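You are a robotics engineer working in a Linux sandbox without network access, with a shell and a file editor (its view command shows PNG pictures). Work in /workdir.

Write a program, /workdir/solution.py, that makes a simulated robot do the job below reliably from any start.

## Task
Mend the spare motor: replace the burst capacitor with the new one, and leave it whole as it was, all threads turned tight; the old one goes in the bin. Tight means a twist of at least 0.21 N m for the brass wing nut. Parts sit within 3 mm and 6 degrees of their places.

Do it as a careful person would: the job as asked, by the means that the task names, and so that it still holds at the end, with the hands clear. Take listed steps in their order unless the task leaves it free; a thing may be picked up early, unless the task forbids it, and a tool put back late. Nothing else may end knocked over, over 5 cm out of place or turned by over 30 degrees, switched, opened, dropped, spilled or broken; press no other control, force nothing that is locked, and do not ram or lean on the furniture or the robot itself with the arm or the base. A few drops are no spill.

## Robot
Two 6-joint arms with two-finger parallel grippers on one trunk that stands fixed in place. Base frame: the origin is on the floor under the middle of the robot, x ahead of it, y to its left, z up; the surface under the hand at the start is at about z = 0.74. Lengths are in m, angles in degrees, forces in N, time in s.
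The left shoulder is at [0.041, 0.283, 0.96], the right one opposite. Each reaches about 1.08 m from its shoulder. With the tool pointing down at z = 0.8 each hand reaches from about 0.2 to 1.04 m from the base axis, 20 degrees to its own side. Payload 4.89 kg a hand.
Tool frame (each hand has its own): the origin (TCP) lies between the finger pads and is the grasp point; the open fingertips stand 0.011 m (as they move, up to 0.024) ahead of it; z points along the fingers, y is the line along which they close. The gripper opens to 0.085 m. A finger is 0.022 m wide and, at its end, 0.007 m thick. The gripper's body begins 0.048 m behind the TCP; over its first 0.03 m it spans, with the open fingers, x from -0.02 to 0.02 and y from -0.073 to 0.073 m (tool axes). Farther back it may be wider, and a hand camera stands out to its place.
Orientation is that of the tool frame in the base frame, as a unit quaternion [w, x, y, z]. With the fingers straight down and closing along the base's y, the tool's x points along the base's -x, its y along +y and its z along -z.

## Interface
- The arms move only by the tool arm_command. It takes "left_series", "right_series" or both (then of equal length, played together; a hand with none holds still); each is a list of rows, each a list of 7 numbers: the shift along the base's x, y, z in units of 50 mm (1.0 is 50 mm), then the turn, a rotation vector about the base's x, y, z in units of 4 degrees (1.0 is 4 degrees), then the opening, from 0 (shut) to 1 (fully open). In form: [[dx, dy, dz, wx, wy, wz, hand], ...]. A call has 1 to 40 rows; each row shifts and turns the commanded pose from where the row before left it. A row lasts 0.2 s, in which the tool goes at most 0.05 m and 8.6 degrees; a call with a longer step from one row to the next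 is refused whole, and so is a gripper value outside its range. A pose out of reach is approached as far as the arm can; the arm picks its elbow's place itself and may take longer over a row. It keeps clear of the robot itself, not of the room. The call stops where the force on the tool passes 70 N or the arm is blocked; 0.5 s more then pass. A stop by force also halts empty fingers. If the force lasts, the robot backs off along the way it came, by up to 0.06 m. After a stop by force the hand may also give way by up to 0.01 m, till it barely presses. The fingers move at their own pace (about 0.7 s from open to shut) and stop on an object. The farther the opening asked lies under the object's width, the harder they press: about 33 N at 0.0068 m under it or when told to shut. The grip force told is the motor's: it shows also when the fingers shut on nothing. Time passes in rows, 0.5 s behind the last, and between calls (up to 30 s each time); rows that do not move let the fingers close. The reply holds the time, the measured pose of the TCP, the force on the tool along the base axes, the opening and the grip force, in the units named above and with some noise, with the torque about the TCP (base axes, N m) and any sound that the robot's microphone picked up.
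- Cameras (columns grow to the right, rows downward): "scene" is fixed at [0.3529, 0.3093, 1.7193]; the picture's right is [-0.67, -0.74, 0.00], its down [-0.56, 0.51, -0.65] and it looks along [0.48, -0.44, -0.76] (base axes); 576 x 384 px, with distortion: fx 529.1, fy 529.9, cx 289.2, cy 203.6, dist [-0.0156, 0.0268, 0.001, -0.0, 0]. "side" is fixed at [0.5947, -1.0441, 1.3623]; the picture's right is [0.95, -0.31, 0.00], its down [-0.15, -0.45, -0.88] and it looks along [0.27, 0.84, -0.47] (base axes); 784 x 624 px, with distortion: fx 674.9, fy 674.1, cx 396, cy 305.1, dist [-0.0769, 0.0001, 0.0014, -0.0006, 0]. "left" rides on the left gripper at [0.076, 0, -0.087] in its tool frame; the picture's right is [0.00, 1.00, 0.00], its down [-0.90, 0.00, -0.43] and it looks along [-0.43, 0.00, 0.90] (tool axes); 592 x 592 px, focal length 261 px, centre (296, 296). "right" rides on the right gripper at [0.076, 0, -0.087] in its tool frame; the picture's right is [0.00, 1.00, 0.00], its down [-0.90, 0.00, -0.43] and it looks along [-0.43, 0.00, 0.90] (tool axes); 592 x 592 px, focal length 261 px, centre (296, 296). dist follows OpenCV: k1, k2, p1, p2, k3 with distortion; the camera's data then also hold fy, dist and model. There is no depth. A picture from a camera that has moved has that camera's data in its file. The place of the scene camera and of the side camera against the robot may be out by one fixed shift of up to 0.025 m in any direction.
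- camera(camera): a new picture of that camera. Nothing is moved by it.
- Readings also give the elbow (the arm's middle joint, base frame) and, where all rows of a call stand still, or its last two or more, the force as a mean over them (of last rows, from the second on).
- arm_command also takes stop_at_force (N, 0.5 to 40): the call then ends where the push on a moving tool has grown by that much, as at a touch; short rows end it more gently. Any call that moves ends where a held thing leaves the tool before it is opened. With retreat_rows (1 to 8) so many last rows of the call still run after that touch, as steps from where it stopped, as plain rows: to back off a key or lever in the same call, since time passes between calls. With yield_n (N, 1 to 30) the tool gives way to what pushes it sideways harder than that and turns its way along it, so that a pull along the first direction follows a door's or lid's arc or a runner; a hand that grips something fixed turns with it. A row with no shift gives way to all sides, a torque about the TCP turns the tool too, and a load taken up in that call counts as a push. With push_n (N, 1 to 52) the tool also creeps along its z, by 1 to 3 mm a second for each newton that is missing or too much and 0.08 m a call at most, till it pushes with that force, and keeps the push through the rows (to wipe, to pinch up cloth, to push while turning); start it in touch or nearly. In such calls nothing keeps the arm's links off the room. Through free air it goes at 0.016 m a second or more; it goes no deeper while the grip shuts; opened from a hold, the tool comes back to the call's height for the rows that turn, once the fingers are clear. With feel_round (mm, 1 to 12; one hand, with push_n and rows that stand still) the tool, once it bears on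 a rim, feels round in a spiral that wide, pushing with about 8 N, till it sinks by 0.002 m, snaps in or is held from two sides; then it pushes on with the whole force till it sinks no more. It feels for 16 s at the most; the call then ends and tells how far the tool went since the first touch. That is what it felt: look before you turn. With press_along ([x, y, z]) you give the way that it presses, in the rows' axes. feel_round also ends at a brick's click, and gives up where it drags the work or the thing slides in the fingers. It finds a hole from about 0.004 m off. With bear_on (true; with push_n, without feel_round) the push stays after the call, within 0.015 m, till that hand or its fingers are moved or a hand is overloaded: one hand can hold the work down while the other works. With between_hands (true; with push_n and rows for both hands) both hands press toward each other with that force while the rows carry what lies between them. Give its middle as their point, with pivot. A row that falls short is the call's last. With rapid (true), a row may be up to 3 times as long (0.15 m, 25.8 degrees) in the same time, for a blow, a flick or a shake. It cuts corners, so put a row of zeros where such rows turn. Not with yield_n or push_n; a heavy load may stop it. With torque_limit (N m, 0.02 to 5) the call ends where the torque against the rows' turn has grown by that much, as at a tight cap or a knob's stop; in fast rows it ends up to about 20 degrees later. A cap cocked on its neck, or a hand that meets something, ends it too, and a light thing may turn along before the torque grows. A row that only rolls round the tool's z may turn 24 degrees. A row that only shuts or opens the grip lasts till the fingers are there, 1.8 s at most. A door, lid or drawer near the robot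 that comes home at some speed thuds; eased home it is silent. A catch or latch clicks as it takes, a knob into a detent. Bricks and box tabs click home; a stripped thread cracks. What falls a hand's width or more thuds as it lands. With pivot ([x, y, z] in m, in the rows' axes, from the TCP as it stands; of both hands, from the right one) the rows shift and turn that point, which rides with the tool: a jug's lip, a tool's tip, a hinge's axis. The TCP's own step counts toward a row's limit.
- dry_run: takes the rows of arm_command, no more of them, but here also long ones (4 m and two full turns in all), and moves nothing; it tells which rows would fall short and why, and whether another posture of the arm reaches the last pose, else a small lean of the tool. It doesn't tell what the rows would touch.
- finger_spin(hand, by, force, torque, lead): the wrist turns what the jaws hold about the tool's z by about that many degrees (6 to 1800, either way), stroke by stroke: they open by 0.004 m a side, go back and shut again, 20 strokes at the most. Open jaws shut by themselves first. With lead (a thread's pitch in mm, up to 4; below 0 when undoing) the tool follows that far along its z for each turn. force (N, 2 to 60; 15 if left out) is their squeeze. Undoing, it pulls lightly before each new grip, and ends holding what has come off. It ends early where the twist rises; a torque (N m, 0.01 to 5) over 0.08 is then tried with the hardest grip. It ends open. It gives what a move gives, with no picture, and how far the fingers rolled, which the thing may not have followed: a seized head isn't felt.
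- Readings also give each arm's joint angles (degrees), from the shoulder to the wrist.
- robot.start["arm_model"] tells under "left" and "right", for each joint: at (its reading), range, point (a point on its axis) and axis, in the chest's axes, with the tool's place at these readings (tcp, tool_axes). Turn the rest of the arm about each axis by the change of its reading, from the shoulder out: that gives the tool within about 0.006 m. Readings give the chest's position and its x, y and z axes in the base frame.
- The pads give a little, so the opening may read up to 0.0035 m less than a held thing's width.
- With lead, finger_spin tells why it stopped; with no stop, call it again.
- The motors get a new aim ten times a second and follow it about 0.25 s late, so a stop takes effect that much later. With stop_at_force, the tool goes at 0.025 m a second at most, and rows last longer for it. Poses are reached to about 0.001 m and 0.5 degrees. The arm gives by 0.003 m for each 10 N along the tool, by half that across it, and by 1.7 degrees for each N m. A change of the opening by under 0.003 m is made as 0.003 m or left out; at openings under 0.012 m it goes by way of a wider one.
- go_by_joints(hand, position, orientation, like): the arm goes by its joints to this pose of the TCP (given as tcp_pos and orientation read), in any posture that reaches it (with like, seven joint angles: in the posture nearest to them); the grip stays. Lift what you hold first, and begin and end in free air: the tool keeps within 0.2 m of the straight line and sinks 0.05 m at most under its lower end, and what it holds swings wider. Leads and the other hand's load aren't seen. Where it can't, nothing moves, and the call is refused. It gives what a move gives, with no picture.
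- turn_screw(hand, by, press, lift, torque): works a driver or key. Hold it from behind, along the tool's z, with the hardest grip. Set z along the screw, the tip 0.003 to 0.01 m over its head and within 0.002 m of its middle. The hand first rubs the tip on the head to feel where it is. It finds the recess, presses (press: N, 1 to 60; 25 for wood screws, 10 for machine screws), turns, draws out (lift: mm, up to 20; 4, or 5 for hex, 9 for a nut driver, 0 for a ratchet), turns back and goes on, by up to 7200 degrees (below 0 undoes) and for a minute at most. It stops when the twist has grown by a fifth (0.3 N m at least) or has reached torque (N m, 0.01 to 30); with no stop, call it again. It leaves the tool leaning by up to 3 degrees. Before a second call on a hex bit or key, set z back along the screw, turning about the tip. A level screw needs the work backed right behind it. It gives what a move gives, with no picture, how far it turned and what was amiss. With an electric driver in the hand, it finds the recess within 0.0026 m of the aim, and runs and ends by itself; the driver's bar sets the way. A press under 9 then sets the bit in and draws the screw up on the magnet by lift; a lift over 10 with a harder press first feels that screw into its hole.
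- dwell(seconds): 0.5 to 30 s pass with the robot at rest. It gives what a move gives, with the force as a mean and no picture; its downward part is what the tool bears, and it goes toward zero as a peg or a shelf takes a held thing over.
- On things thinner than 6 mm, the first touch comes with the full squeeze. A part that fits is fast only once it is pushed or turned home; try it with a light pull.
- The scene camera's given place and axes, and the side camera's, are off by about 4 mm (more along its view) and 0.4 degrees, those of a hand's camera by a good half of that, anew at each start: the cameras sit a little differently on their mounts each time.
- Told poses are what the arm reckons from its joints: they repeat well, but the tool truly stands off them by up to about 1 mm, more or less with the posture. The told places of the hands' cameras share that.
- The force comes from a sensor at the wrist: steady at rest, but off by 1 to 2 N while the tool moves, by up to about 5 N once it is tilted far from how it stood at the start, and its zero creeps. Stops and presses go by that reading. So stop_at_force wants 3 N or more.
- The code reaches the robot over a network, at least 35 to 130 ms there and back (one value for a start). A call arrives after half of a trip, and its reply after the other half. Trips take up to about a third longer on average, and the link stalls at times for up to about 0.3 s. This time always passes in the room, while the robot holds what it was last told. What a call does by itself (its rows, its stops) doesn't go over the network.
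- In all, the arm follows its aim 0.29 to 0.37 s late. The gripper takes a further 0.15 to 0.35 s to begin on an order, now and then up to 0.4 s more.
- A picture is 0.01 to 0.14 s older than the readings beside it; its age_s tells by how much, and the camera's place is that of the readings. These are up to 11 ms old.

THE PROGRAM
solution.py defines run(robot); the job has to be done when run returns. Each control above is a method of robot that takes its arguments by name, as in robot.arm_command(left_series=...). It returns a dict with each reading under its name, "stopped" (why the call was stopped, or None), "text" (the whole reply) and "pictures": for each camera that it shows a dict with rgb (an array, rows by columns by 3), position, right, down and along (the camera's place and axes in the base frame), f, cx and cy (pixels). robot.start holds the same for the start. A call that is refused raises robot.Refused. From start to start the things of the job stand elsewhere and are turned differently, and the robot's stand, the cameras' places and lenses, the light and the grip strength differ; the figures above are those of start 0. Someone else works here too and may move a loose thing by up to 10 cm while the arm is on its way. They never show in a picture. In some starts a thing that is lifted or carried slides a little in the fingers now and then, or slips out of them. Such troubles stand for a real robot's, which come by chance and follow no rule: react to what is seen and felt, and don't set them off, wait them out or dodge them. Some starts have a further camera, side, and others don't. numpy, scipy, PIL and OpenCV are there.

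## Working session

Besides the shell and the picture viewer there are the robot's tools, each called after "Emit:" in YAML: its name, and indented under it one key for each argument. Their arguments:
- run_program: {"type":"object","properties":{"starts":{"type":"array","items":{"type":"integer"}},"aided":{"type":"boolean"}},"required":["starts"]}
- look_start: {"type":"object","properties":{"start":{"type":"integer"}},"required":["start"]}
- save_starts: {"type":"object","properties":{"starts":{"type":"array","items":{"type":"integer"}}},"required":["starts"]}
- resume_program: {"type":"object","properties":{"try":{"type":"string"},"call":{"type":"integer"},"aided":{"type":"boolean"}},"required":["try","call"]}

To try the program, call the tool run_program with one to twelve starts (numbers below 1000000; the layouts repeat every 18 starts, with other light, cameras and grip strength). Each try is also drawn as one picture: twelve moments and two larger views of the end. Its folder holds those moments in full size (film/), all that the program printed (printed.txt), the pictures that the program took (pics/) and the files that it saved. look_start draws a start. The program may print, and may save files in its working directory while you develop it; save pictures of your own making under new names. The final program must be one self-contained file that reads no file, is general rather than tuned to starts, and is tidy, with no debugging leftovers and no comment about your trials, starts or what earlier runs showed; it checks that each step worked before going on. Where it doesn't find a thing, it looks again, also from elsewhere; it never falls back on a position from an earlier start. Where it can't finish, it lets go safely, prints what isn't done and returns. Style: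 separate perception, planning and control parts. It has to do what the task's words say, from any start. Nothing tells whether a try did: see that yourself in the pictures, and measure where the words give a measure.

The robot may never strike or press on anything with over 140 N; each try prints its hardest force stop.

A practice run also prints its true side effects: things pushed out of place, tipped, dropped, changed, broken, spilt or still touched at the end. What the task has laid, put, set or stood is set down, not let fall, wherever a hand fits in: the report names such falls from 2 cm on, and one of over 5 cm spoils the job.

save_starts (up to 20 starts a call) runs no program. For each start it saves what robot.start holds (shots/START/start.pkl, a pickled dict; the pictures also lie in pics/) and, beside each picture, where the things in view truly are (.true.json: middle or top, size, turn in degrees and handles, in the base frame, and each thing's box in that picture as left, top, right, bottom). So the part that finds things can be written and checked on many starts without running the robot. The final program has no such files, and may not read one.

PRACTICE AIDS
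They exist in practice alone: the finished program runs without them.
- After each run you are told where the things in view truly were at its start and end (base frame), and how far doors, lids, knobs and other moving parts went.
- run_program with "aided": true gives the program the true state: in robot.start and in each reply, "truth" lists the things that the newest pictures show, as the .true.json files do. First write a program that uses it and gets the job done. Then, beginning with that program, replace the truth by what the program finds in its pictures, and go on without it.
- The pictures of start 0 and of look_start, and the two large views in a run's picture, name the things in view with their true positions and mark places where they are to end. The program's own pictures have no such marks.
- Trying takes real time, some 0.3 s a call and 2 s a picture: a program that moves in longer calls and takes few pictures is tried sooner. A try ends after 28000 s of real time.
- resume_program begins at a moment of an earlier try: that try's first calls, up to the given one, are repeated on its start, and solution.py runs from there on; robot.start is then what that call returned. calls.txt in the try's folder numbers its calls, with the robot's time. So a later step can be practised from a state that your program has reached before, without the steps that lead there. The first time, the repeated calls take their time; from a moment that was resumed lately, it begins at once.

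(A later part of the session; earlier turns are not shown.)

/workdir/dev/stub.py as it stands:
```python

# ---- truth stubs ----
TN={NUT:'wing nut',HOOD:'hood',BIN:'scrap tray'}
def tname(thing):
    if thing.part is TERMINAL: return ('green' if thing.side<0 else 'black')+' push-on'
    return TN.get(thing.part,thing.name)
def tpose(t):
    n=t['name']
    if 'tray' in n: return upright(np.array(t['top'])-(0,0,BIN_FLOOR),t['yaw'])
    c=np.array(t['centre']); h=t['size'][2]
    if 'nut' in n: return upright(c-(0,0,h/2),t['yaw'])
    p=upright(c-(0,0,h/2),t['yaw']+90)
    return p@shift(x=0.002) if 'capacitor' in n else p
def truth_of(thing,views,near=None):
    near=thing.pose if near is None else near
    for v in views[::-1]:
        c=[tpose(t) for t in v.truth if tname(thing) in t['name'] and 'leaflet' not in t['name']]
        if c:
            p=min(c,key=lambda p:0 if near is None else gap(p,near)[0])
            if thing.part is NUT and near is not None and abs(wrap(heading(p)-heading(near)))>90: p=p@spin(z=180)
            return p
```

```bash
cd /workdir && for s in 0 8 15; do echo == $s; grep -B1 -A1 "tighten" runs/019_start$s/log.txt | awk '{print $3,$(NF-7),$(NF-6),$(NF-5),$(NF-4),$(NF-3),$(NF-2)}' | head -0;  grep "tighten\|torque grew" runs/019_start$s/log.txt | sed -E 's/.* (yaw=[-0-9.]+).*(Mz=[-0-9.]+) (w=[0-9.]+) (h=[-0-9.]+).*/\1 \2 \4/' | tr '\n' ';'; echo; grep "find.*nut" runs/019_start$s/log.txt | cut -c1-170; done
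```

```text
== 0
yaw=92.2 Mz=-0.14 h=-0.1;yaw=89.8 Mz=0.18 h=-0.1;yaw=86.8 Mz=0.17 h=-0.1;yaw=83.9 Mz=0.22 h=-0.1;yaw=80.9 Mz=0.27 h=-0.1;yaw=77.9 Mz=0.28 h=-0.1;yaw=74.9 Mz=0.26 h=-0.1;yaw=72.1 Mz=0.33 h=-0.1;yaw=69.1 Mz=0.3 h=-0.1;yaw=66.1 Mz=0.35 h=-0.1;yaw=63.1 Mz=0.49 h=-0.1;yaw=-47.4 Mz=-0.1 h=0.9;yaw=-49.5 Mz=0.13 h=0.9;yaw=-52.7 Mz=0.14 h=0.9;yaw=-55.5 Mz=0.16 h=0.9;yaw=-58.6 Mz=0.18 h=0.9;yaw=-61.6 Mz=0.24 h=0.9;yaw=-64.8 Mz=0.17 h=0.9;yaw=-67.9 Mz=0.18 h=0.9;yaw=-70.6 Mz=0.15 h=0.9;yaw=-73.7 Mz=0.12 h=0.9;yaw=-76.8 Mz=0.13 h=0.9;yaw=-79.9 Mz=0.12 h=0.9;yaw=-83.1 Mz=0.07 h=0.9;yaw=-85.8 Mz=0.05 h=0.9;yaw=-88.7 Mz=0.03 h=0.9;yaw=-91.9 Mz=0.0 h=0.9;yaw=-94.8 Mz=0.01 h=0.9;yaw=-97.9 Mz=0.13 h=0.9;yaw=-100.6 Mz=0.16 h=0.9;yaw=-103.4 Mz=0.27 h=0.9;yaw=-106.4 Mz=0.2 h=0.9;yaw=-109.4 Mz=0.36 h=0.9;yaw=-112.4 Mz=0.28 h=0.9;yaw=-115.4 Mz=0.41 h=0.9;
  find right wing nut (0.015, 0.015) [ 855.1 -156.3  890.9] y-89.7 t0 [0.72, 0.11, 0.09, 0.08, 0.12, 0.09, 0.72] 1.0s ERR [ 0.1 -0.3 -0.1] 0.3
  find left wing nut (0.015, 0.015) [855.  -44.3 891.3] y89.8 t0 [0.78, 0.1, 0.1, 0.78] 0.5s ERR [-0.  -0.3  0.3] -0.2
  find right wing nut (0.015, 0.015) [ 725.2 -159.9  740.2] y0.4 t0 [0.75] 0.2s ERR [0.2 0.1 0.2] 0.4
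  find right wing nut (0.015, 0.015) [ 855.  -156.3  890.1] y86.4 t0 [0.71, 0.12, 0.1, 0.09, 0.12, 0.09, 0.71] 0.9s ERR [ 0.  -0.3 -0.9] 0.4
  find left wing nut (0.015, 0.015) [724.  -39.8 740.3] y0.0 t0 [0.75] 0.2s ERR [0.  0.2 0.3] 0.0
  find left wing nut (0.015, 0.015) [854.9 -44.3 891.2] y87.2 t0 [0.76, 0.68, 0.09, 0.09, 0.76] 0.6s ERR [-0.1 -0.3  0.2] 0.2
== 8
yaw=92.8 Mz=-0.19 h=2.1;yaw=90.6 Mz=0.18 h=2.1;yaw=87.7 Mz=0.16 h=2.1;yaw=84.7 Mz=0.23 h=2.1;yaw=81.9 Mz=0.22 h=2.1;yaw=78.9 Mz=0.32 h=2.1;yaw=75.8 Mz=0.32 h=2.1;yaw=72.9 Mz=0.28 h=2.1;yaw=70.0 Mz=0.3 h=2.1;yaw=67.2 Mz=0.36 h=2.1;yaw=64.1 Mz=0.52 h=2.1;yaw=-43.1 Mz=-0.09 h=0.2;yaw=-44.2 Mz=0.13 h=0.2;yaw=-47.4 Mz=0.11 h=0.2;yaw=-50.2 Mz=0.13 h=0.2;yaw=-53.2 Mz=0.18 h=0.2;yaw=-56.2 Mz=0.18 h=0.2;yaw=-59.1 Mz=0.21 h=0.2;yaw=-62.1 Mz=0.18 h=0.2;yaw=-65.3 Mz=0.15 h=0.1;yaw=-68.2 Mz=0.16 h=0.1;yaw=-71.4 Mz=0.12 h=0.1;yaw=-74.5 Mz=0.06 h=0.1;yaw=-77.7 Mz=0.09 h=0.1;yaw=-80.6 Mz=0.02 h=0.1;yaw=-83.7 Mz=0.05 h=0.1;yaw=-86.4 Mz=0.02 h=0.1;yaw=-89.5 Mz=-0.01 h=0.1;yaw=-92.8 Mz=-0.02 h=-0.0;yaw=-95.3 Mz=0.05 h=-0.0;yaw=-98.1 Mz=0.16 h=-0.0;yaw=-101.2 Mz=0.27 h=-0.0;yaw=-104.0 Mz=0.26 h=-0.0;yaw=-107.2 Mz=0.29 h=-0.0;yaw=-110.0 Mz=0.31 h=-0.0;yaw=-112.8 Mz=0.37 h=-0.0;yaw=-115.8 Mz=0.48 h=-0.0;
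  find right wing nut (0.015, 0.015) [ 755.6 -157.   891.6] y-89.7 t0 [0.59, 0.11, 0.09, 0.05, 0.08, 0.11, 0.6] 1.1s ERR [ 0.6 -1.   0.6] 0.3
  find left wing nut (0.015, 0.015) [755.7 -44.8 892.1] y89.8 t0 [0.57, 0.42, 0.06, 0.11, 0.06, 0.09, 0.1, 0.58] 1.0s ERR [ 0.7 -0.8  1.1] -0.2
  find right wing nut (0.015, 0.015) [ 626.7 -176.5  740.1] y0.1 t0 [0.63, 0.62] 0.3s ERR [ 0.7 -0.5  0.1] 1.1
  find right wing nut (0.015, 0.015) [ 755.5 -157.   892.4] y86.8 t0 [0.57, 0.1, 0.08, 0.07, 0.1, 0.08, 0.58] 0.9s ERR [ 0.5 -1.   1.4] -0.2
  find left wing nut (0.015, 0.015) [654.6  94.6 740.2] y-0.1 t0 [0.69] 0.2s ERR [-0.4  0.6  0.2] -0.1
  find left wing nut (0.015, 0.015) [755.7 -44.7 891.9] y87.1 t0 [0.62, 0.09, 0.1, 0.06, 0.1, 0.09, 0.61] 1.1s ERR [ 0.7 -0.7  0.9] 0.1
== 15
yaw=95.5 Mz=-0.14 h=-0.7;yaw=93.6 Mz=0.19 h=-0.7;yaw=90.6 Mz=0.12 h=-0.7;yaw=87.6 Mz=0.17 h=-0.7;yaw=84.8 Mz=0.17 h=-0.7;yaw=81.9 Mz=0.26 h=-0.7;yaw=78.8 Mz=0.23 h=-0.7;yaw=76.0 Mz=0.33 h=-0.7;yaw=73.0 Mz=0.37 h=-0.7;yaw=57.4 Mz=-0.18 h=-0.6;yaw=55.5 Mz=0.1 h=-0.6;yaw=52.6 Mz=0.09 h=-0.6;yaw=49.5 Mz=0.16 h=-0.6;yaw=46.8 Mz=0.18 h=-0.6;yaw=43.4 Mz=0.16 h=-0.6;yaw=40.7 Mz=0.23 h=-0.6;yaw=37.6 Mz=0.25 h=-0.6;yaw=34.9 Mz=0.21 h=-0.6;yaw=31.8 Mz=0.31 h=-0.6;yaw=28.8 Mz=0.37 h=-0.6;yaw=25.8 Mz=0.38 h=-0.7;
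  find right wing nut (0.015, 0.015) [ 854.8 -106.3  890.4] y89.7 t0 [0.71, 0.13, 0.1, 0.11, 0.1, 0.71] 0.9s ERR [-0.2 -0.3 -0.6] -0.3
  find left wing nut (0.015, 0.015) [854.8   6.1 890.9] y89.7 t0 [0.71, 0.11, 0.0, 0.7] 0.6s ERR [-0.2  0.1 -0.1] -0.3
  find right wing nut (0.015, 0.015) [ 723.4 -110.4  740. ] y-0.7 t0 [0.62] 0.2s ERR [-0.6 -0.4  0. ] -0.7
  find right wing nut (0.015, 0.015) [ 854.8 -106.2  891. ] y95.2 t0 [0.72, 0.12, 0.09, 0.12, 0.72] 0.7s ERR [-0.2 -0.2  0. ] -0.8
  find left wing nut (0.015, 0.015) [724.2   9.4 739.8] y-0.5 t0 [0.57] 0.2s ERR [-0.8  0.4 -0.2] -0.5
  find left wing nut (0.015, 0.015) [854.9   6.1 890.7] y48.4 t0 [0.68, 0.1, 0.08, 0.69] 0.5s ERR [-0.1  0.1 -0.3] 0.4awk: cmd. line:1: (FILENAME=- FNR=13) fatal: attempt to access field -6
awk: cmd. line:1: (FILENAME=- FNR=13) fatal: attempt to access field -6
awk: cmd. line:1: (FILENAME=- FNR=11) fatal: attempt to access field -6
```

```bash
cd /workdir && python - <<'E'
import cv2,numpy as np,glob
fs=glob.glob('runs/019_start15/v05[345]*.png')+glob.glob('runs/019_start1/v05[678]*.png')
ims=[cv2.imread(f) for f in sorted(fs)]
cv2.imwrite('v/a.png',np.vstack([np.hstack(ims[:3]),np.hstack(ims[3:])]))
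E
```

```text
(no output)
```

View /workdir/v/a.png

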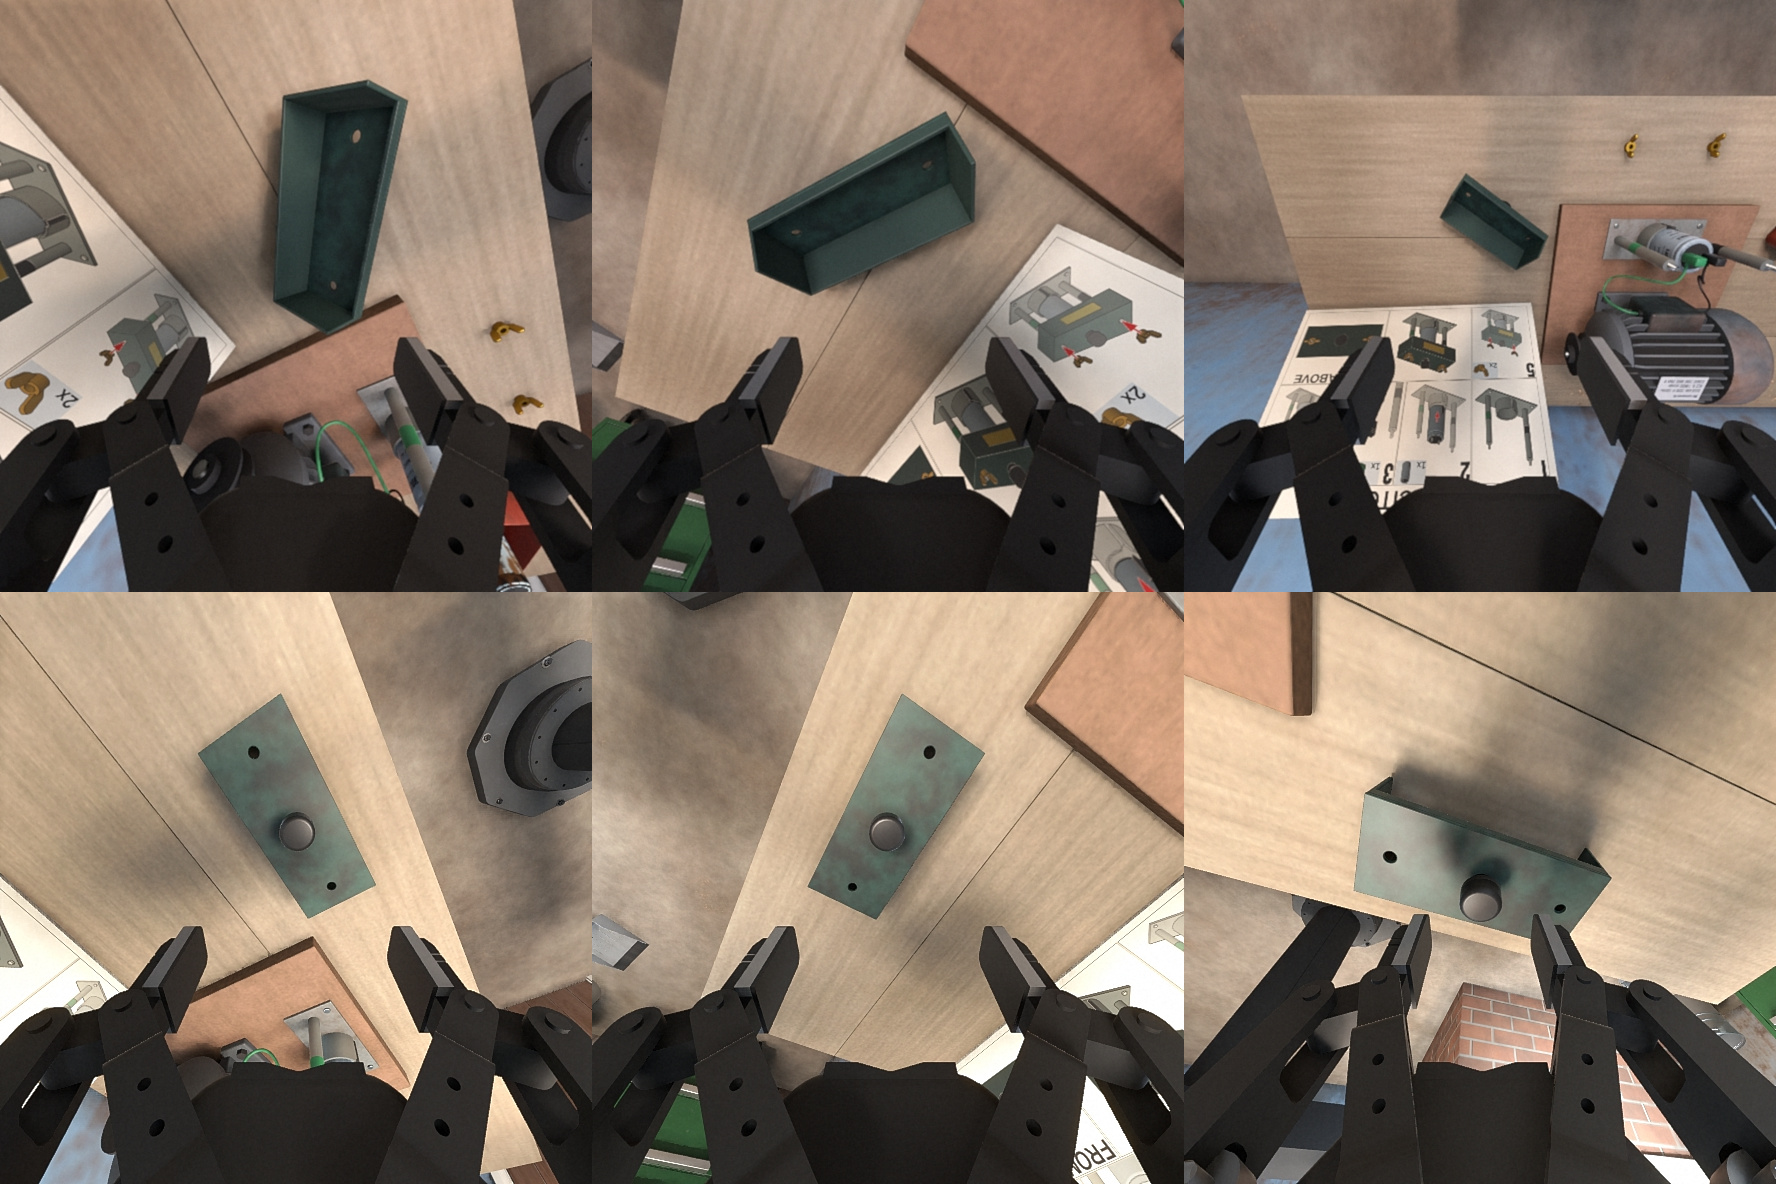

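```bash
cd /workdir; ls; wc -l src/*.py dev/*.py; cat build.sh; cat src/a_base.py
```

```text
__pycache__
build.sh
dev
e1.py
e10.py
e11.py
e12.py
e2.py
e3.py
e4.py
e5.py
e6.py
e7.py
e8.py
e9.py
geo.py
lib.py
mont.py
pics
runs
shots
show.py
solution.py
src
src_old1
start0
v
   211 src/a_base.py
   255 src/b_fit.py
    76 src/c_models.py
   211 src/d_find.py
   332 src/e_plan.py
   144 src/f_hand.py
   218 src/g_work.py
   272 src/h_job.py
    26 dev/common.py
    37 dev/data.py
    19 dev/fit0.py
    34 dev/fit1.py
    72 dev/hooks.py
    40 dev/plan_test.py
    21 dev/stub.py
    24 dev/stub2.py
     9 dev/t1.py
    14 dev/t10.py
    29 dev/t11.py
     6 dev/t12.py
    18 dev/t13.py
    14 dev/t14.py
     6 dev/t15.py
    16 dev/t16.py
    12 dev/t17.py
    10 dev/t2.py
    29 dev/t3.py
    34 dev/t4.py
     8 dev/t5.py
    47 dev/t6.py
    17 dev/t7.py
    26 dev/t8.py
     6 dev/t9.py
  2293 total
#!/bin/bash
# build.sh [stub|dev|final]
cd /workdir
case $1 in

dev) cat src/[a-y]_*.py dev/stub.py dev/hooks.py $2 > solution.py;;
*) cat src/[a-y]_*.py > solution.py;;
esac
python -m py_compile solution.py && wc -l solution.py
"""Replace the motor's start capacitor.

The job: take off two wing nuts, the hood and two push-on terminals, stand the burst
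capacitor in the bin, seat the new one, and put everything back in reverse order.

Perception fits edge models of the parts to the hand cameras' pictures, planning picks
hands, grasps and free places, and control makes the guarded moves.
Lengths are in metres, angles in degrees; a pose is a 4 x 4 matrix in the base frame.
"""
import functools
import itertools
from collections import namedtuple

import cv2
import numpy as np
from scipy.spatial import ConvexHull
from scipy.spatial.transform import Rotation

MM = 0.001


class Trouble(Exception):
    """A step did not work out."""


# ======================================================================================
# Poses
# ======================================================================================

def pose(xyz=(0, 0, 0), rot=None):
    result = np.eye(4)
    result[:3, 3] = xyz
    if rot is not None:
        result[:3, :3] = rot
    return result


def shift(x=0.0, y=0.0, z=0.0):
    return pose((x, y, z))


def spin(x=0.0, y=0.0, z=0.0):
    """The turn by this rotation vector."""
    return pose(rot=Rotation.from_rotvec([x, y, z], degrees=True).as_matrix())


def inverse(p):
    return pose(-p[:3, :3].T @ p[:3, 3], p[:3, :3].T)


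def apply(p, points):
    return np.asarray(points, float) @ p[:3, :3].T + p[:3, 3]


def place(p):
    return p[:3, 3].copy()


def heading(p):
    """Where the pose's x axis points, seen from above."""
    return np.degrees(np.arctan2(p[1, 0] - p[0, 1], p[0, 0] + p[1, 1]))


def tilt(p):
    return np.degrees(np.arccos(np.clip(p[2, 2], -1, 1)))


def upright(xyz, yaw=0.0):
    return pose(xyz) @ spin(z=yaw)


def raised(p, height):
    return shift(z=height) @ p


def wrap(angle, period=360.0):
    return (angle + period / 2) % period - period / 2


def gap(a, b):
    """Distance and angle between two poses."""
    turn = Rotation.from_matrix(a[:3, :3].T @ b[:3, :3]).magnitude()
    return np.linalg.norm(a[:3, 3] - b[:3, 3]), np.degrees(turn)


FINGERS_DOWN = spin(y=180)


# ======================================================================================
# The parts
# ======================================================================================
# Each part's frame lies in the middle of its foot. The unit's frame lies on the table
# under the capacitor, with x toward the motor; a fitted part's x points the same way.

TABLE_HEIGHT = 0.74     # roughly; the true height is measured
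BOARD_TOP, CAPACITOR_SEAT, CUP_RIM = 0.020, 0.024, 0.049
TERMINAL_SEAT, TAB_TOP, TAB_Y = 0.1122, 0.122, 0.012
HOOD_SEAT, NUT_SEAT, STUD_TOP, STUD_Y = 0.108, 0.151, 0.163, 0.056
BIN_FLOOR, BIN_HEIGHT = 0.004, 0.05
THREAD_PITCH = 1 * MM


class Block:
    """A box, or the upright cylinder inside it."""

    def __init__(self, low, high, is_round=False):
        self.low, self.high, self.is_round = np.minimum(low, high), np.maximum(low, high), is_round

    @classmethod
    def column(cls, radius, bottom, top, y=0.0):
        return cls((-radius, y - radius, bottom), (radius, y + radius, top), True)

    def distance(self, points):
        off, half = points - (self.low + self.high) / 2, (self.high - self.low) / 2
        out = np.abs(off) - half
        if self.is_round:
            out = np.c_[np.hypot(off[:, 0], off[:, 1]) - half[0], out[:, 2]]
        return np.linalg.norm(np.maximum(out, 0), axis=1) + np.minimum(out.max(1), 0)


class Part:
    """A kind of part: its shape, and how the jaws take it.

    depth is how far it has to rise to come free of its seat; up to the height sunk it has found
    its way in. The point at grip_height on its axis comes grip_depth ahead of the TCP, and the
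    open fingers pass over it from hover higher up. yaws and leans map the possible turns of the
    hand to how unwelcome they are.
    """

    def __init__(self, blocks, depth=0.0, sunk=0.0, width=0.0, opening=0.0, grip_height=0.0, grip_depth=0.0,
                 hover=0.03, yaws=None, leans=None, least_room=3 * MM):
        self.blocks, self.depth, self.sunk, self.width, self.opening = blocks, depth, sunk, width, opening
        self.grip_height, self.grip_depth, self.hover = grip_height, grip_depth, hover
        self.yaws, self.leans, self.least_room = yaws, leans, least_room

    def grasps(self):
        """(cost, pose of the tool in the part's frame), the plainest first."""
        options = sorted((a + b, yaw, lean) for yaw, a in self.yaws.items() for lean, b in self.leans.items())
        for cost, yaw, lean in options:
            yield cost, upright((0, 0, self.grip_height), yaw) @ spin(y=-lean) @ FINGERS_DOWN @ shift(z=-self.grip_depth)


NUT = Part([Block.column(0.0065, 0, 0.008), Block((-0.015, -0.0015, 0.003), (0.015, 0.0015, 0.018))],
           depth=STUD_TOP - NUT_SEAT, sunk=0.009, width=0.0125, opening=0.04, grip_height=0.006, grip_depth=0.020,
           yaws={0: 0, 180: 0}, leans={0: 0}, least_room=0.5 * MM)
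HOOD = Part([Block((-0.032, -0.074, 0), (0.032, 0.074, 0.043)), Block.column(0.012, 0.043, 0.066)],
            depth=STUD_TOP - HOOD_SEAT, sunk=0.006, width=0.024, opening=0.05, grip_height=0.058, grip_depth=0.014,
            yaws={0: 0, 20: 3, -20: 3, 45: 8, -45: 8, 90: 20, -90: 20, 180: 30}, leans={0: 0, 8: 4, 16: 10})
TERMINAL = Part([Block((-0.005, -0.006, 0), (0.005, 0.006, 0.026))],
                depth=TAB_TOP - TERMINAL_SEAT, sunk=0.006, width=0.010, opening=0.03, grip_height=0.019, grip_depth=0.017,
                yaws={90: 0, -90: 0}, leans={0: 0, 6: 4, -6: 4, 12: 10, -12: 10, 18: 20, -18: 20})
CAPACITOR = Part([Block.column(0.0225, 0, 0.089), Block((-0.001, -0.015, 0.089), (0.001, 0.015, 0.098))],
                 depth=CUP_RIM - CAPACITOR_SEAT, sunk=0.007, width=0.045, opening=0.062, grip_height=0.076, grip_depth=0.008,
                 hover=0.045, yaws={yaw: abs(abs(yaw) - 90) / 10 for yaw in range(-180, 180, 15)},
                 leans={lean: abs(lean) / 2 for lean in range(-24, 25, 8)})
BIN = Part([Block((-0.075, side * 0.061, 0), (0.075, side * 0.065, BIN_HEIGHT)) for side in (-1, 1)]
           + [Block((side * 0.071, -0.065, 0), (side * 0.075, 0.065, BIN_HEIGHT)) for side in (-1, 1)])

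TABLE = Block((-1, -1, -0.05), (1, 1, 0))
BOARD = Block((-0.05, -0.148, 0), (0.27, 0.148, BOARD_TOP))
MOTOR_BLOCKS = [
    TABLE,
    BOARD,
    Block((0.07, -0.045, 0), (0.11, 0.045, 0.135)),             # terminal box
    Block((0.105, -0.17, 0), (0.29, 0.14, 0.19)),               # motor
    Block.column(0.027, 0, CUP_RIM),
    *(Block.column(0.008, 0, NUT_SEAT - 0.003, y) for y in (-STUD_Y, STUD_Y)),
    *(Block.column(0.003, 0, STUD_TOP, y) for y in (-STUD_Y, STUD_Y)),
]
TERMINAL_ROOM = Block((-0.04, -0.165, 0.06), (0.07, 0.165, 0.1))     # where the hand parks the terminals


def lead_block(side):
    """The room that a loose terminal's lead takes up."""
    return Block((0.045, side * 0.04, 0), (0.1, side * 0.13, 0.11))


class Thing:
    """One part on the bench. home is its seat on the unit; side is -1 on the right and 1 on the left.

    It is astray from when it has slipped or been missed until it is gripped again.
    """

    def __init__(self, name, part, look, home=None, side=0):
        self.name, self.part, self.look, self.side = name, part, look, side
        self.home = self.pose = home
        self.astray = False

    @property
    def height(self):
        """How far it is above its seat."""
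        return self.pose[2, 3] - self.home[2, 3]

    @property
    def at_home(self):
        """Whether it is on its seat, all the way down or not."""
        if self.home is None or self.pose is None:
            return False
        return np.hypot(*(self.pose - self.home)[:2, 3]) < 5 * MM and -5 * MM < self.height < self.part.depth

    @property
    def has_entered(self):
        return self.at_home and self.height <= self.part.sunk

    @property
    def is_seated(self):
        return self.at_home and self.height <= 2.5 * MM


Load = namedtuple("Load", "thing grip")    # grip: the thing's pose in the tool's frame
```

```bash
cd /workdir; cat src/b_fit.py src/c_models.py
```

```text
# ======================================================================================
# Perception: pictures, shapes, and fitting the one to the other
# ======================================================================================

CAMERA_MOUNT = pose((0.0756, 0, -0.087)) @ spin(y=-25.5) @ spin(z=90)


def finger_tip(opening):
    """How far the fingertips stand ahead of the TCP; they draw back as the jaws open."""
    return np.interp(opening, [0, 0.02, 0.04, 0.06, 0.085], [0.024, 0.0237, 0.022, 0.0185, 0.011])


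def corners(low, high):
    return np.array(list(itertools.product(*zip(low, high))), float)


def sample(image, pixels):
    """The image's values at an array of pixel positions."""
    flat = np.clip(pixels, -9, 9999).astype(np.float32).reshape(-1, 2)
    width = int(np.sqrt(len(flat))) + 1
    rows = np.zeros((width * width, 2), np.float32)
    rows[:len(flat)] = flat
    values = cv2.remap(image, rows.reshape(width, width, 2), None, cv2.INTER_LINEAR, borderMode=cv2.BORDER_REPLICATE)
    return values.reshape((-1,) + image.shape[2:])[:len(flat)].reshape(pixels.shape[:-1] + image.shape[2:])


class View:
    """A hand camera's picture, with the poses that the hand and the camera had."""

    def __init__(self, picture, tool, mount, opening):
        self.rgb = np.ascontiguousarray(np.asarray(picture["rgb"])[:, :, :3])
        self.focal = picture["f"]
        self.centre = np.array([picture["cx"], picture["cy"]]) - 0.5
        self.size = np.array(self.rgb.shape[1::-1])
        self.tool, self.camera, self.opening = tool, tool @ mount, opening
        self.eye = place(self.camera)
        self.clear = self._clear_of_gripper()
        red, self.level, blue = cv2.split(np.log(cv2.GaussianBlur(self.rgb.astype(np.float32), (0, 0), 0.6) + 8))
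        self.red, self.blue = red - self.level, blue - self.level
        self._maps = {}

    def project(self, points):
        local = (np.asarray(points) - self.eye) @ self.camera[:3, :3]
        return local[..., :2] / np.maximum(local[..., 2:], 0.005) * self.focal + self.centre

    def shows(self, pixels):
        """1 where a pixel lies in the picture and is not covered by the gripper, else 0."""
        return sample(self.clear, pixels)

    def likeness(self, pixels, colour):
        """From 0 to 1, how well the picture has that colour there."""
        if colour not in self._maps:
            self._maps[colour] = np.clip(0.5 + colour(self.red, self.blue, self.level) / 0.12, 0, 1)
        return sample(self._maps[colour], pixels)

    def contrast(self, pixels, normals, blur):
        """The squared colour gradient across the given direction, less that along it."""
        if blur not in self._maps:
            smooth = cv2.GaussianBlur(np.log(self.rgb.astype(np.float32) + 25), (0, 0), blur)
            du, dv = (cv2.Scharr(smooth, cv2.CV_32F, *d) / 32 for d in ((1, 0), (0, 1)))
            self._maps[blur] = np.dstack([(du * du - dv * dv).mean(2), 2 * (du * dv).mean(2)])
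        tensor = sample(self._maps[blur], pixels)
        nu, nv = normals[..., 0], normals[..., 1]
        return np.maximum(tensor[..., 0] * (nu * nu - nv * nv) + tensor[..., 1] * 2 * nu * nv, 0)

    def _clear_of_gripper(self):
        half, tip = self.opening / 2, finger_tip(self.opening)
        blocks = [corners((-0.02, -0.038, -0.085), (0.036, 0.038, -0.058))]
        for side in (-1, 1):
            pad = corners((-0.0115, side * (half - 0.0003), tip - 0.038), (0.0115, side * (half + 0.008), tip))
            back = corners((-0.008, side * (half + 0.007), tip - 0.038), (0.008, side * (half + 0.015), tip - 0.004))
            joint = corners((-0.006, side * half, tip - 0.05), (0.02, side * (half + 0.03), tip - 0.036))
            root = corners((-0.006, side * 0.02, -0.085), (0.02, side * 0.075, -0.062))
            blocks += [pad, back, np.vstack([joint, root])]
        mask = np.zeros(self.size[::-1], np.uint8)
        mask[2:-2, 2:-2] = 1
        for block in blocks:
            pixels = np.clip(self.project(apply(self.tool, block)), -2000, 2000)
            cv2.fillConvexPoly(mask, cv2.convexHull(np.rint(pixels).astype(np.int32)), 0)
        return mask.astype(np.float32)


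def line(a, b, step):
    """Edge points between two ends: rows of a point and a direction."""
    a, b = np.array(a, float), np.array(b, float)
    length = np.linalg.norm(b - a)
    count = max(round(length / step), 1)
    along = (np.arange(count)[:, None] + 0.5) / count
    return np.hstack([a + along * (b - a), np.tile((b - a) / length, (count, 1))])


def circle(radius, z, x=0.0, y=0.0, sides=32):
    angle = np.linspace(0, 2 * np.pi, sides, endpoint=False)
    return np.c_[x + radius * np.cos(angle), y + radius * np.sin(angle), np.full(sides, z)]


def lathe(*profile, **options):
    """The corners of a round body, from (radius, height) pairs."""
    return np.vstack([circle(radius, z, **options) for radius, z in profile])


def bevelled(low, high, bevel):
    """The corners of a box whose edges are cut off."""
    return np.vstack([corners(low + inset, high - inset) for inset in bevel * (1 - np.eye(3))])


def loop(points):
    return list(zip(points, np.roll(points, -1, 0)))


class Solid:
    """A convex body, given by its corners."""

    def __init__(self, points, step):
        hull = ConvexHull(points)
        self.planes = np.unique(hull.equations.round(7), axis=0)
        rows = []
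        for face, neighbours in enumerate(hull.neighbors):
            for k, other in enumerate(neighbours):
                normals = hull.equations[[face, other], :3]
                if face < other and normals[0] @ normals[1] < 0.9999:
                    edge = line(*hull.points[np.delete(hull.simplices[face], k)], step)
                    rows.append(np.hstack([edge, np.tile(normals.ravel(), (len(edge), 1))]))
        self.edges, self.first, self.second = np.split(np.vstack(rows), [6, 9], axis=1)
        self.sharp = (self.first * self.second).sum(1) < 0.5

    def edges_from(self, eye):
        """Its outline and the sharp edges that face the eye."""
        first, second = (((eye - self.edges[:, :3]) * normal).sum(1) > 0 for normal in (self.first, self.second))
        return self.edges[(first != second) | (first & self.sharp)]

    def hides(self, points, eye):
        outside = points @ self.planes[:, :3].T + self.planes[:, 3] + 0.1 * MM
        nearing = -(eye - points) @ self.planes[:, :3].T
        cuts = outside / np.where(np.abs(nearing) < 1e-12, 1e-12, nearing)
        return np.where(nearing >= 0, cuts, 0).max(1).clip(0) < np.where(nearing < 0, cuts, 1).min(1)


class Shape:
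    """How a part looks: convex solids, lines drawn on them, and points that show its colour.

    All sizes are given in mm; step is the spacing of the points along the edges.
    """

    def __init__(self, solids, marks=(), core=(), step=1.5):
        self.solids = [Solid(np.array(points) * MM, step * MM) for points in solids]
        self.corners = np.vstack([np.zeros((0, 3)), *solids]) * MM
        self.marks = np.vstack([np.zeros((0, 6))] + [line(*np.array(ends) * MM, step * MM) for ends in marks])
        self.core = np.array(core, float).reshape(-1, 3) * MM

    def edges_from(self, eye):
        edges = np.vstack([self.marks] + [solid.edges_from(eye) for solid in self.solids])
        for solid in self.solids:
            edges = edges[~solid.hides(edges[:, :3], eye)]
        return edges


def edge_pixels(view, edges, where):
    """Pixels and unit normals of edge points, for one pose or a stack of poses."""
    turned = np.swapaxes(where[..., :3, :3], -1, -2)
    points = edges[:, :3] @ turned + where[..., None, :3, 3]
    pixels = view.project(points)
    along = view.project(points + 0.1 * MM * edges[:, 3:] @ turned) - pixels
    along /= np.linalg.norm(along, axis=-1, keepdims=True) + 1e-9
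    return pixels, np.stack([-along[..., 1], along[..., 0]], -1)


def edge_strength(contrast, blur):
    """From 0 on a plain surface to 1 on a clear edge."""
    return contrast / (contrast + (0.045 / (blur + 0.4)) ** 2)


def nearest_edges(view, pixels, normals, spread, blur=0.7):
    """For each of a shape's edge points: how far across it the picture's edge lies, and how surely."""
    offsets = np.arange(-np.ceil(2 * spread) - 1, np.ceil(2 * spread) + 1.1, 0.5)
    contrast = view.contrast(pixels[:, None] + offsets[:, None] * normals[:, None], normals[:, None], blur)
    before, here, after = np.sqrt(contrast[:, :-2]), np.sqrt(contrast[:, 1:-1]), np.sqrt(contrast[:, 2:])
    peak = (here >= before) & (here > after)
    across = offsets[1:-1] + peak * 0.25 * (after - before) / np.maximum(2 * here - before - after, 1e-9)
    weight = peak * edge_strength(contrast[:, 1:-1], blur) * np.exp(-0.5 * (across / spread) ** 2)
    total = weight.sum(1)
    return (weight * across).sum(1) / (total + 1e-9), np.minimum(total, 1)


def fit_edges(shape, views, guess, slack, frame=None, reach=2.0, masked=True):
    """Pull a pose onto the pictures' edges. Returns it, and the share of the edges that were found.

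    slack is how far it is expected to be off along and about the axes of the frame (its own, if
    none is given), and reach how many pixels that makes.
    """
    frame = guess if frame is None else frame
    slack = np.array(slack, float)
    free = np.flatnonzero(slack)

    def moved(change):
        return frame @ shift(*change[:3]) @ spin(*change[3:]) @ inverse(frame) @ guess

    change, found = np.zeros(6), 0.0
    for spread in [*np.geomspace(reach, 0.8, 7), 0.8, 0.8]:
        where = moved(change)
        probes = np.array([moved(change + 0.01 * slack * (np.arange(6) == k)) for k in free])
        normal, right = np.eye(len(free)), -change[free] / slack[free]
        hits = []
        for view in views:
            edges = shape.edges_from(apply(inverse(where), view.eye))
            if masked:
                edges = edges[view.shows(edge_pixels(view, edges, where)[0]) > 0.9]
            if len(edges) < 5:
                continue
            pixels, normals = edge_pixels(view, edges, where)
            miss, trust = nearest_edges(view, pixels, normals, spread)
            slopes = 100 * ((edge_pixels(view, edges, probes)[0] - pixels) * normals).sum(-1)
            normal += (slopes * trust) @ slopes.T
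            right += (slopes * trust) @ miss
            hits.append(trust)
        if not hits:
            return guess, 0.0
        change[free] += np.linalg.solve(normal, right) * slack[free]
        found = float(np.concatenate(hits).mean())
    return moved(change), found


def grid(spans, step):
    """Offsets in three directions, up to these spans."""
    axes = [np.arange(-round(span / step), round(span / step) + 1) * step for span in spans]
    return np.stack(np.meshgrid(*axes, indexing="ij"), -1).reshape(-1, 3)


def edge_match(shape, views, where, offsets, blur, masked=True):
    """How well the shape lies on the pictures' edges, shifted by each of the offsets."""
    middle = shift(*offsets.mean(0)) @ where
    total, count, whole = np.zeros(len(offsets)), np.zeros(len(offsets)), 0
    for view in views:
        edges = shape.edges_from(apply(inverse(middle), view.eye))
        edges = edges[::len(edges) // 120 + 1]
        normals = edge_pixels(view, edges, middle)[1]
        pixels = view.project(apply(where, edges[:, :3]) + offsets[:, None])
        shown = view.shows(pixels) if masked else np.ones(pixels.shape[:2])
        total += (edge_strength(view.contrast(pixels, normals, blur), blur / 3) * shown).sum(1)
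        count += shown.sum(1)
        whole = max(whole, len(edges))
    return total / (count + 0.1 * whole + 1)


def colour_match(shape, colour, views, where, offsets):
    """How much of the shape has the colour in the pictures, shifted by each of the offsets."""
    points = apply(where, shape.core) + offsets[:, None]
    total, count = np.zeros(len(offsets)), np.zeros(len(offsets))
    for view in views:
        pixels = view.project(points)
        shown = view.shows(pixels)
        total += (view.likeness(pixels, colour) * shown).sum(1)
        count += shown.sum(1)
    return total / np.maximum(count, 0.4 * len(shape.core))

# ======================================================================================
# Perception: what the parts look like
# ======================================================================================

PAD_LINES = [((-10.7, 42.6, -20), (-10.7, 42.6, 7)), ((-7, 42.6, 10.7), (7, 42.6, 10.7)),
             ((10.7, 44.2, -25), (10.7, 44.2, 7)), ((10.7, 49.6, -25), (10.7, 49.6, 7)),
             ((10.7, 44, 8), (10.7, 49, 8)), ((10.7, 45, -26.25), (10.7, 49.5, -26.25))]
OPEN_PADS = Shape([], [np.array(ends) * (1, side, 1) for ends in PAD_LINES for side in (-1, 1)], step=0.8)

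WING = [(4, 2), (11, 4.4), (14.5, 14.8), (12.8, 17.4), (11.5, 17.6), (8.5, 16.5), (4.7, 7)]
NUT_SHAPE = Shape(
    solids=[lathe((6.5, 0), (6.5, 7.7), sides=24)]
    + [[(side * x, y, z) for x, z in WING for y in (-1.5, 1.5)] for side in (-1, 1)],
    marks=loop(circle(3.2, 7.7, sides=16)),
    core=[*circle(4.8, 6, sides=8), *((side * x, 0, z) for side in (-1, 1) for x, z in ((8, 6), (10, 10), (12, 14)))],
    step=1)
HOOD_SHAPE = Shape(
    solids=[corners((-32, -74, 0), (32, 74, 42)), lathe((8.4, 42), (8.4, 50)), lathe((11.8, 50), (11.8, 63.5), (9, 66.3))],
    marks=loop(circle(3.6, 42, y=-56, sides=12)) + loop(circle(3.6, 42, y=56, sides=12))
    + loop([(-32, -35.6, 7.7), (-32, 35.6, 7.7), (-32, 35.6, 28.8), (-32, -35.6, 28.8)]),
    core=list(itertools.product((-26, 26), (-68, -42, 42, 68), (8, 39))), step=2)
TERMINAL_SHAPE = Shape(
    solids=[bevelled((-5.2, -6, 0), (5.2, 6, 26), 1.3), lathe((2.6, 5), (2.6, 10), x=6, sides=12)[:, ::-1]],
    core=[*itertools.product((-3.3, 3.3), (-4, 4), (2.5, 9, 16, 23)), (8, 0, 6), (12, 0, 6)], step=1)
CAPACITOR_SHAPE = Shape(
    solids=[lathe((21, 0), (22.5, 2), (22.5, 86), (19.6, 88)), corners((-26.1, -2.8, 3.3), (-22, 2.8, 26.6)),
            corners((-0.4, 9, 88), (0.4, 15, 96.5)), corners((-0.4, -15, 88), (0.4, -9, 96.5))],
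    marks=loop(circle(17.2, 88, sides=64)), core=lathe((17, 8), (17, 45), (17, 84), sides=6))
BIN_SHAPE = Shape(
    solids=[[(a * (x + dx), b * (y + dy), z) for x, y, z in ((71, 61, 0), (75, 65, 50))
             for dx, dy in ((0, -9), (-2.6, -2.6), (-9, 0)) for a in (-1, 1) for b in (-1, 1)]],
    core=list(itertools.product((-64, -30, 30, 64), (-54, 0, 54), (10, 46))), step=4)


# Colours are functions of log(red / green), log(blue / green) and log(green), positive where they apply.

def brass(red, blue, level):
    return np.minimum(-blue - 0.33, 0.55 - red)


def green(red, blue, level):
    return -red - 0.12


def black(red, blue, level):
    return np.maximum(0.24 - (red - blue), (4.0 - level) / 4)


def grey(red, blue, level):
    return 0.17 - (red - blue)


def grey_or_rust(red, blue, level):
    return np.maximum(black(red, blue, level), -blue - 0.25)


def hood_paint(red, blue, level):
    return np.maximum(np.minimum(0.05 - red, -0.03 - red - blue), -blue - 0.6)


def bin_paint(red, blue, level):
    return red - 0.47


# period is the turn after which a part looks the same, turn and step tell how finely to search
# for it, and falls are the ways in which it can lie when it has fallen over.
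Look = namedtuple("Look", "shape colour period turn step falls", defaults=[()])
NUT_LOOK = Look(NUT_SHAPE, brass, 180, 6, MM,
                [spin(x=90) @ spin(z=roll) for roll in (0, -20, 20)] + [spin(x=117), spin(x=180)])
HOOD_LOOK = Look(HOOD_SHAPE, hood_paint, 360, 4, 2.5 * MM)
GREEN_TERMINAL_LOOK = Look(TERMINAL_SHAPE, green, 360, 20, 1.2 * MM)
BLACK_TERMINAL_LOOK = GREEN_TERMINAL_LOOK._replace(colour=black)
NEW_CAPACITOR_LOOK = Look(CAPACITOR_SHAPE, grey, 360, 360, 1.5 * MM, [spin(y=90)])
OLD_CAPACITOR_LOOK = NEW_CAPACITOR_LOOK._replace(colour=grey_or_rust)
BIN_LOOK = Look(BIN_SHAPE, bin_paint, 180, 5, 3 * MM)
```

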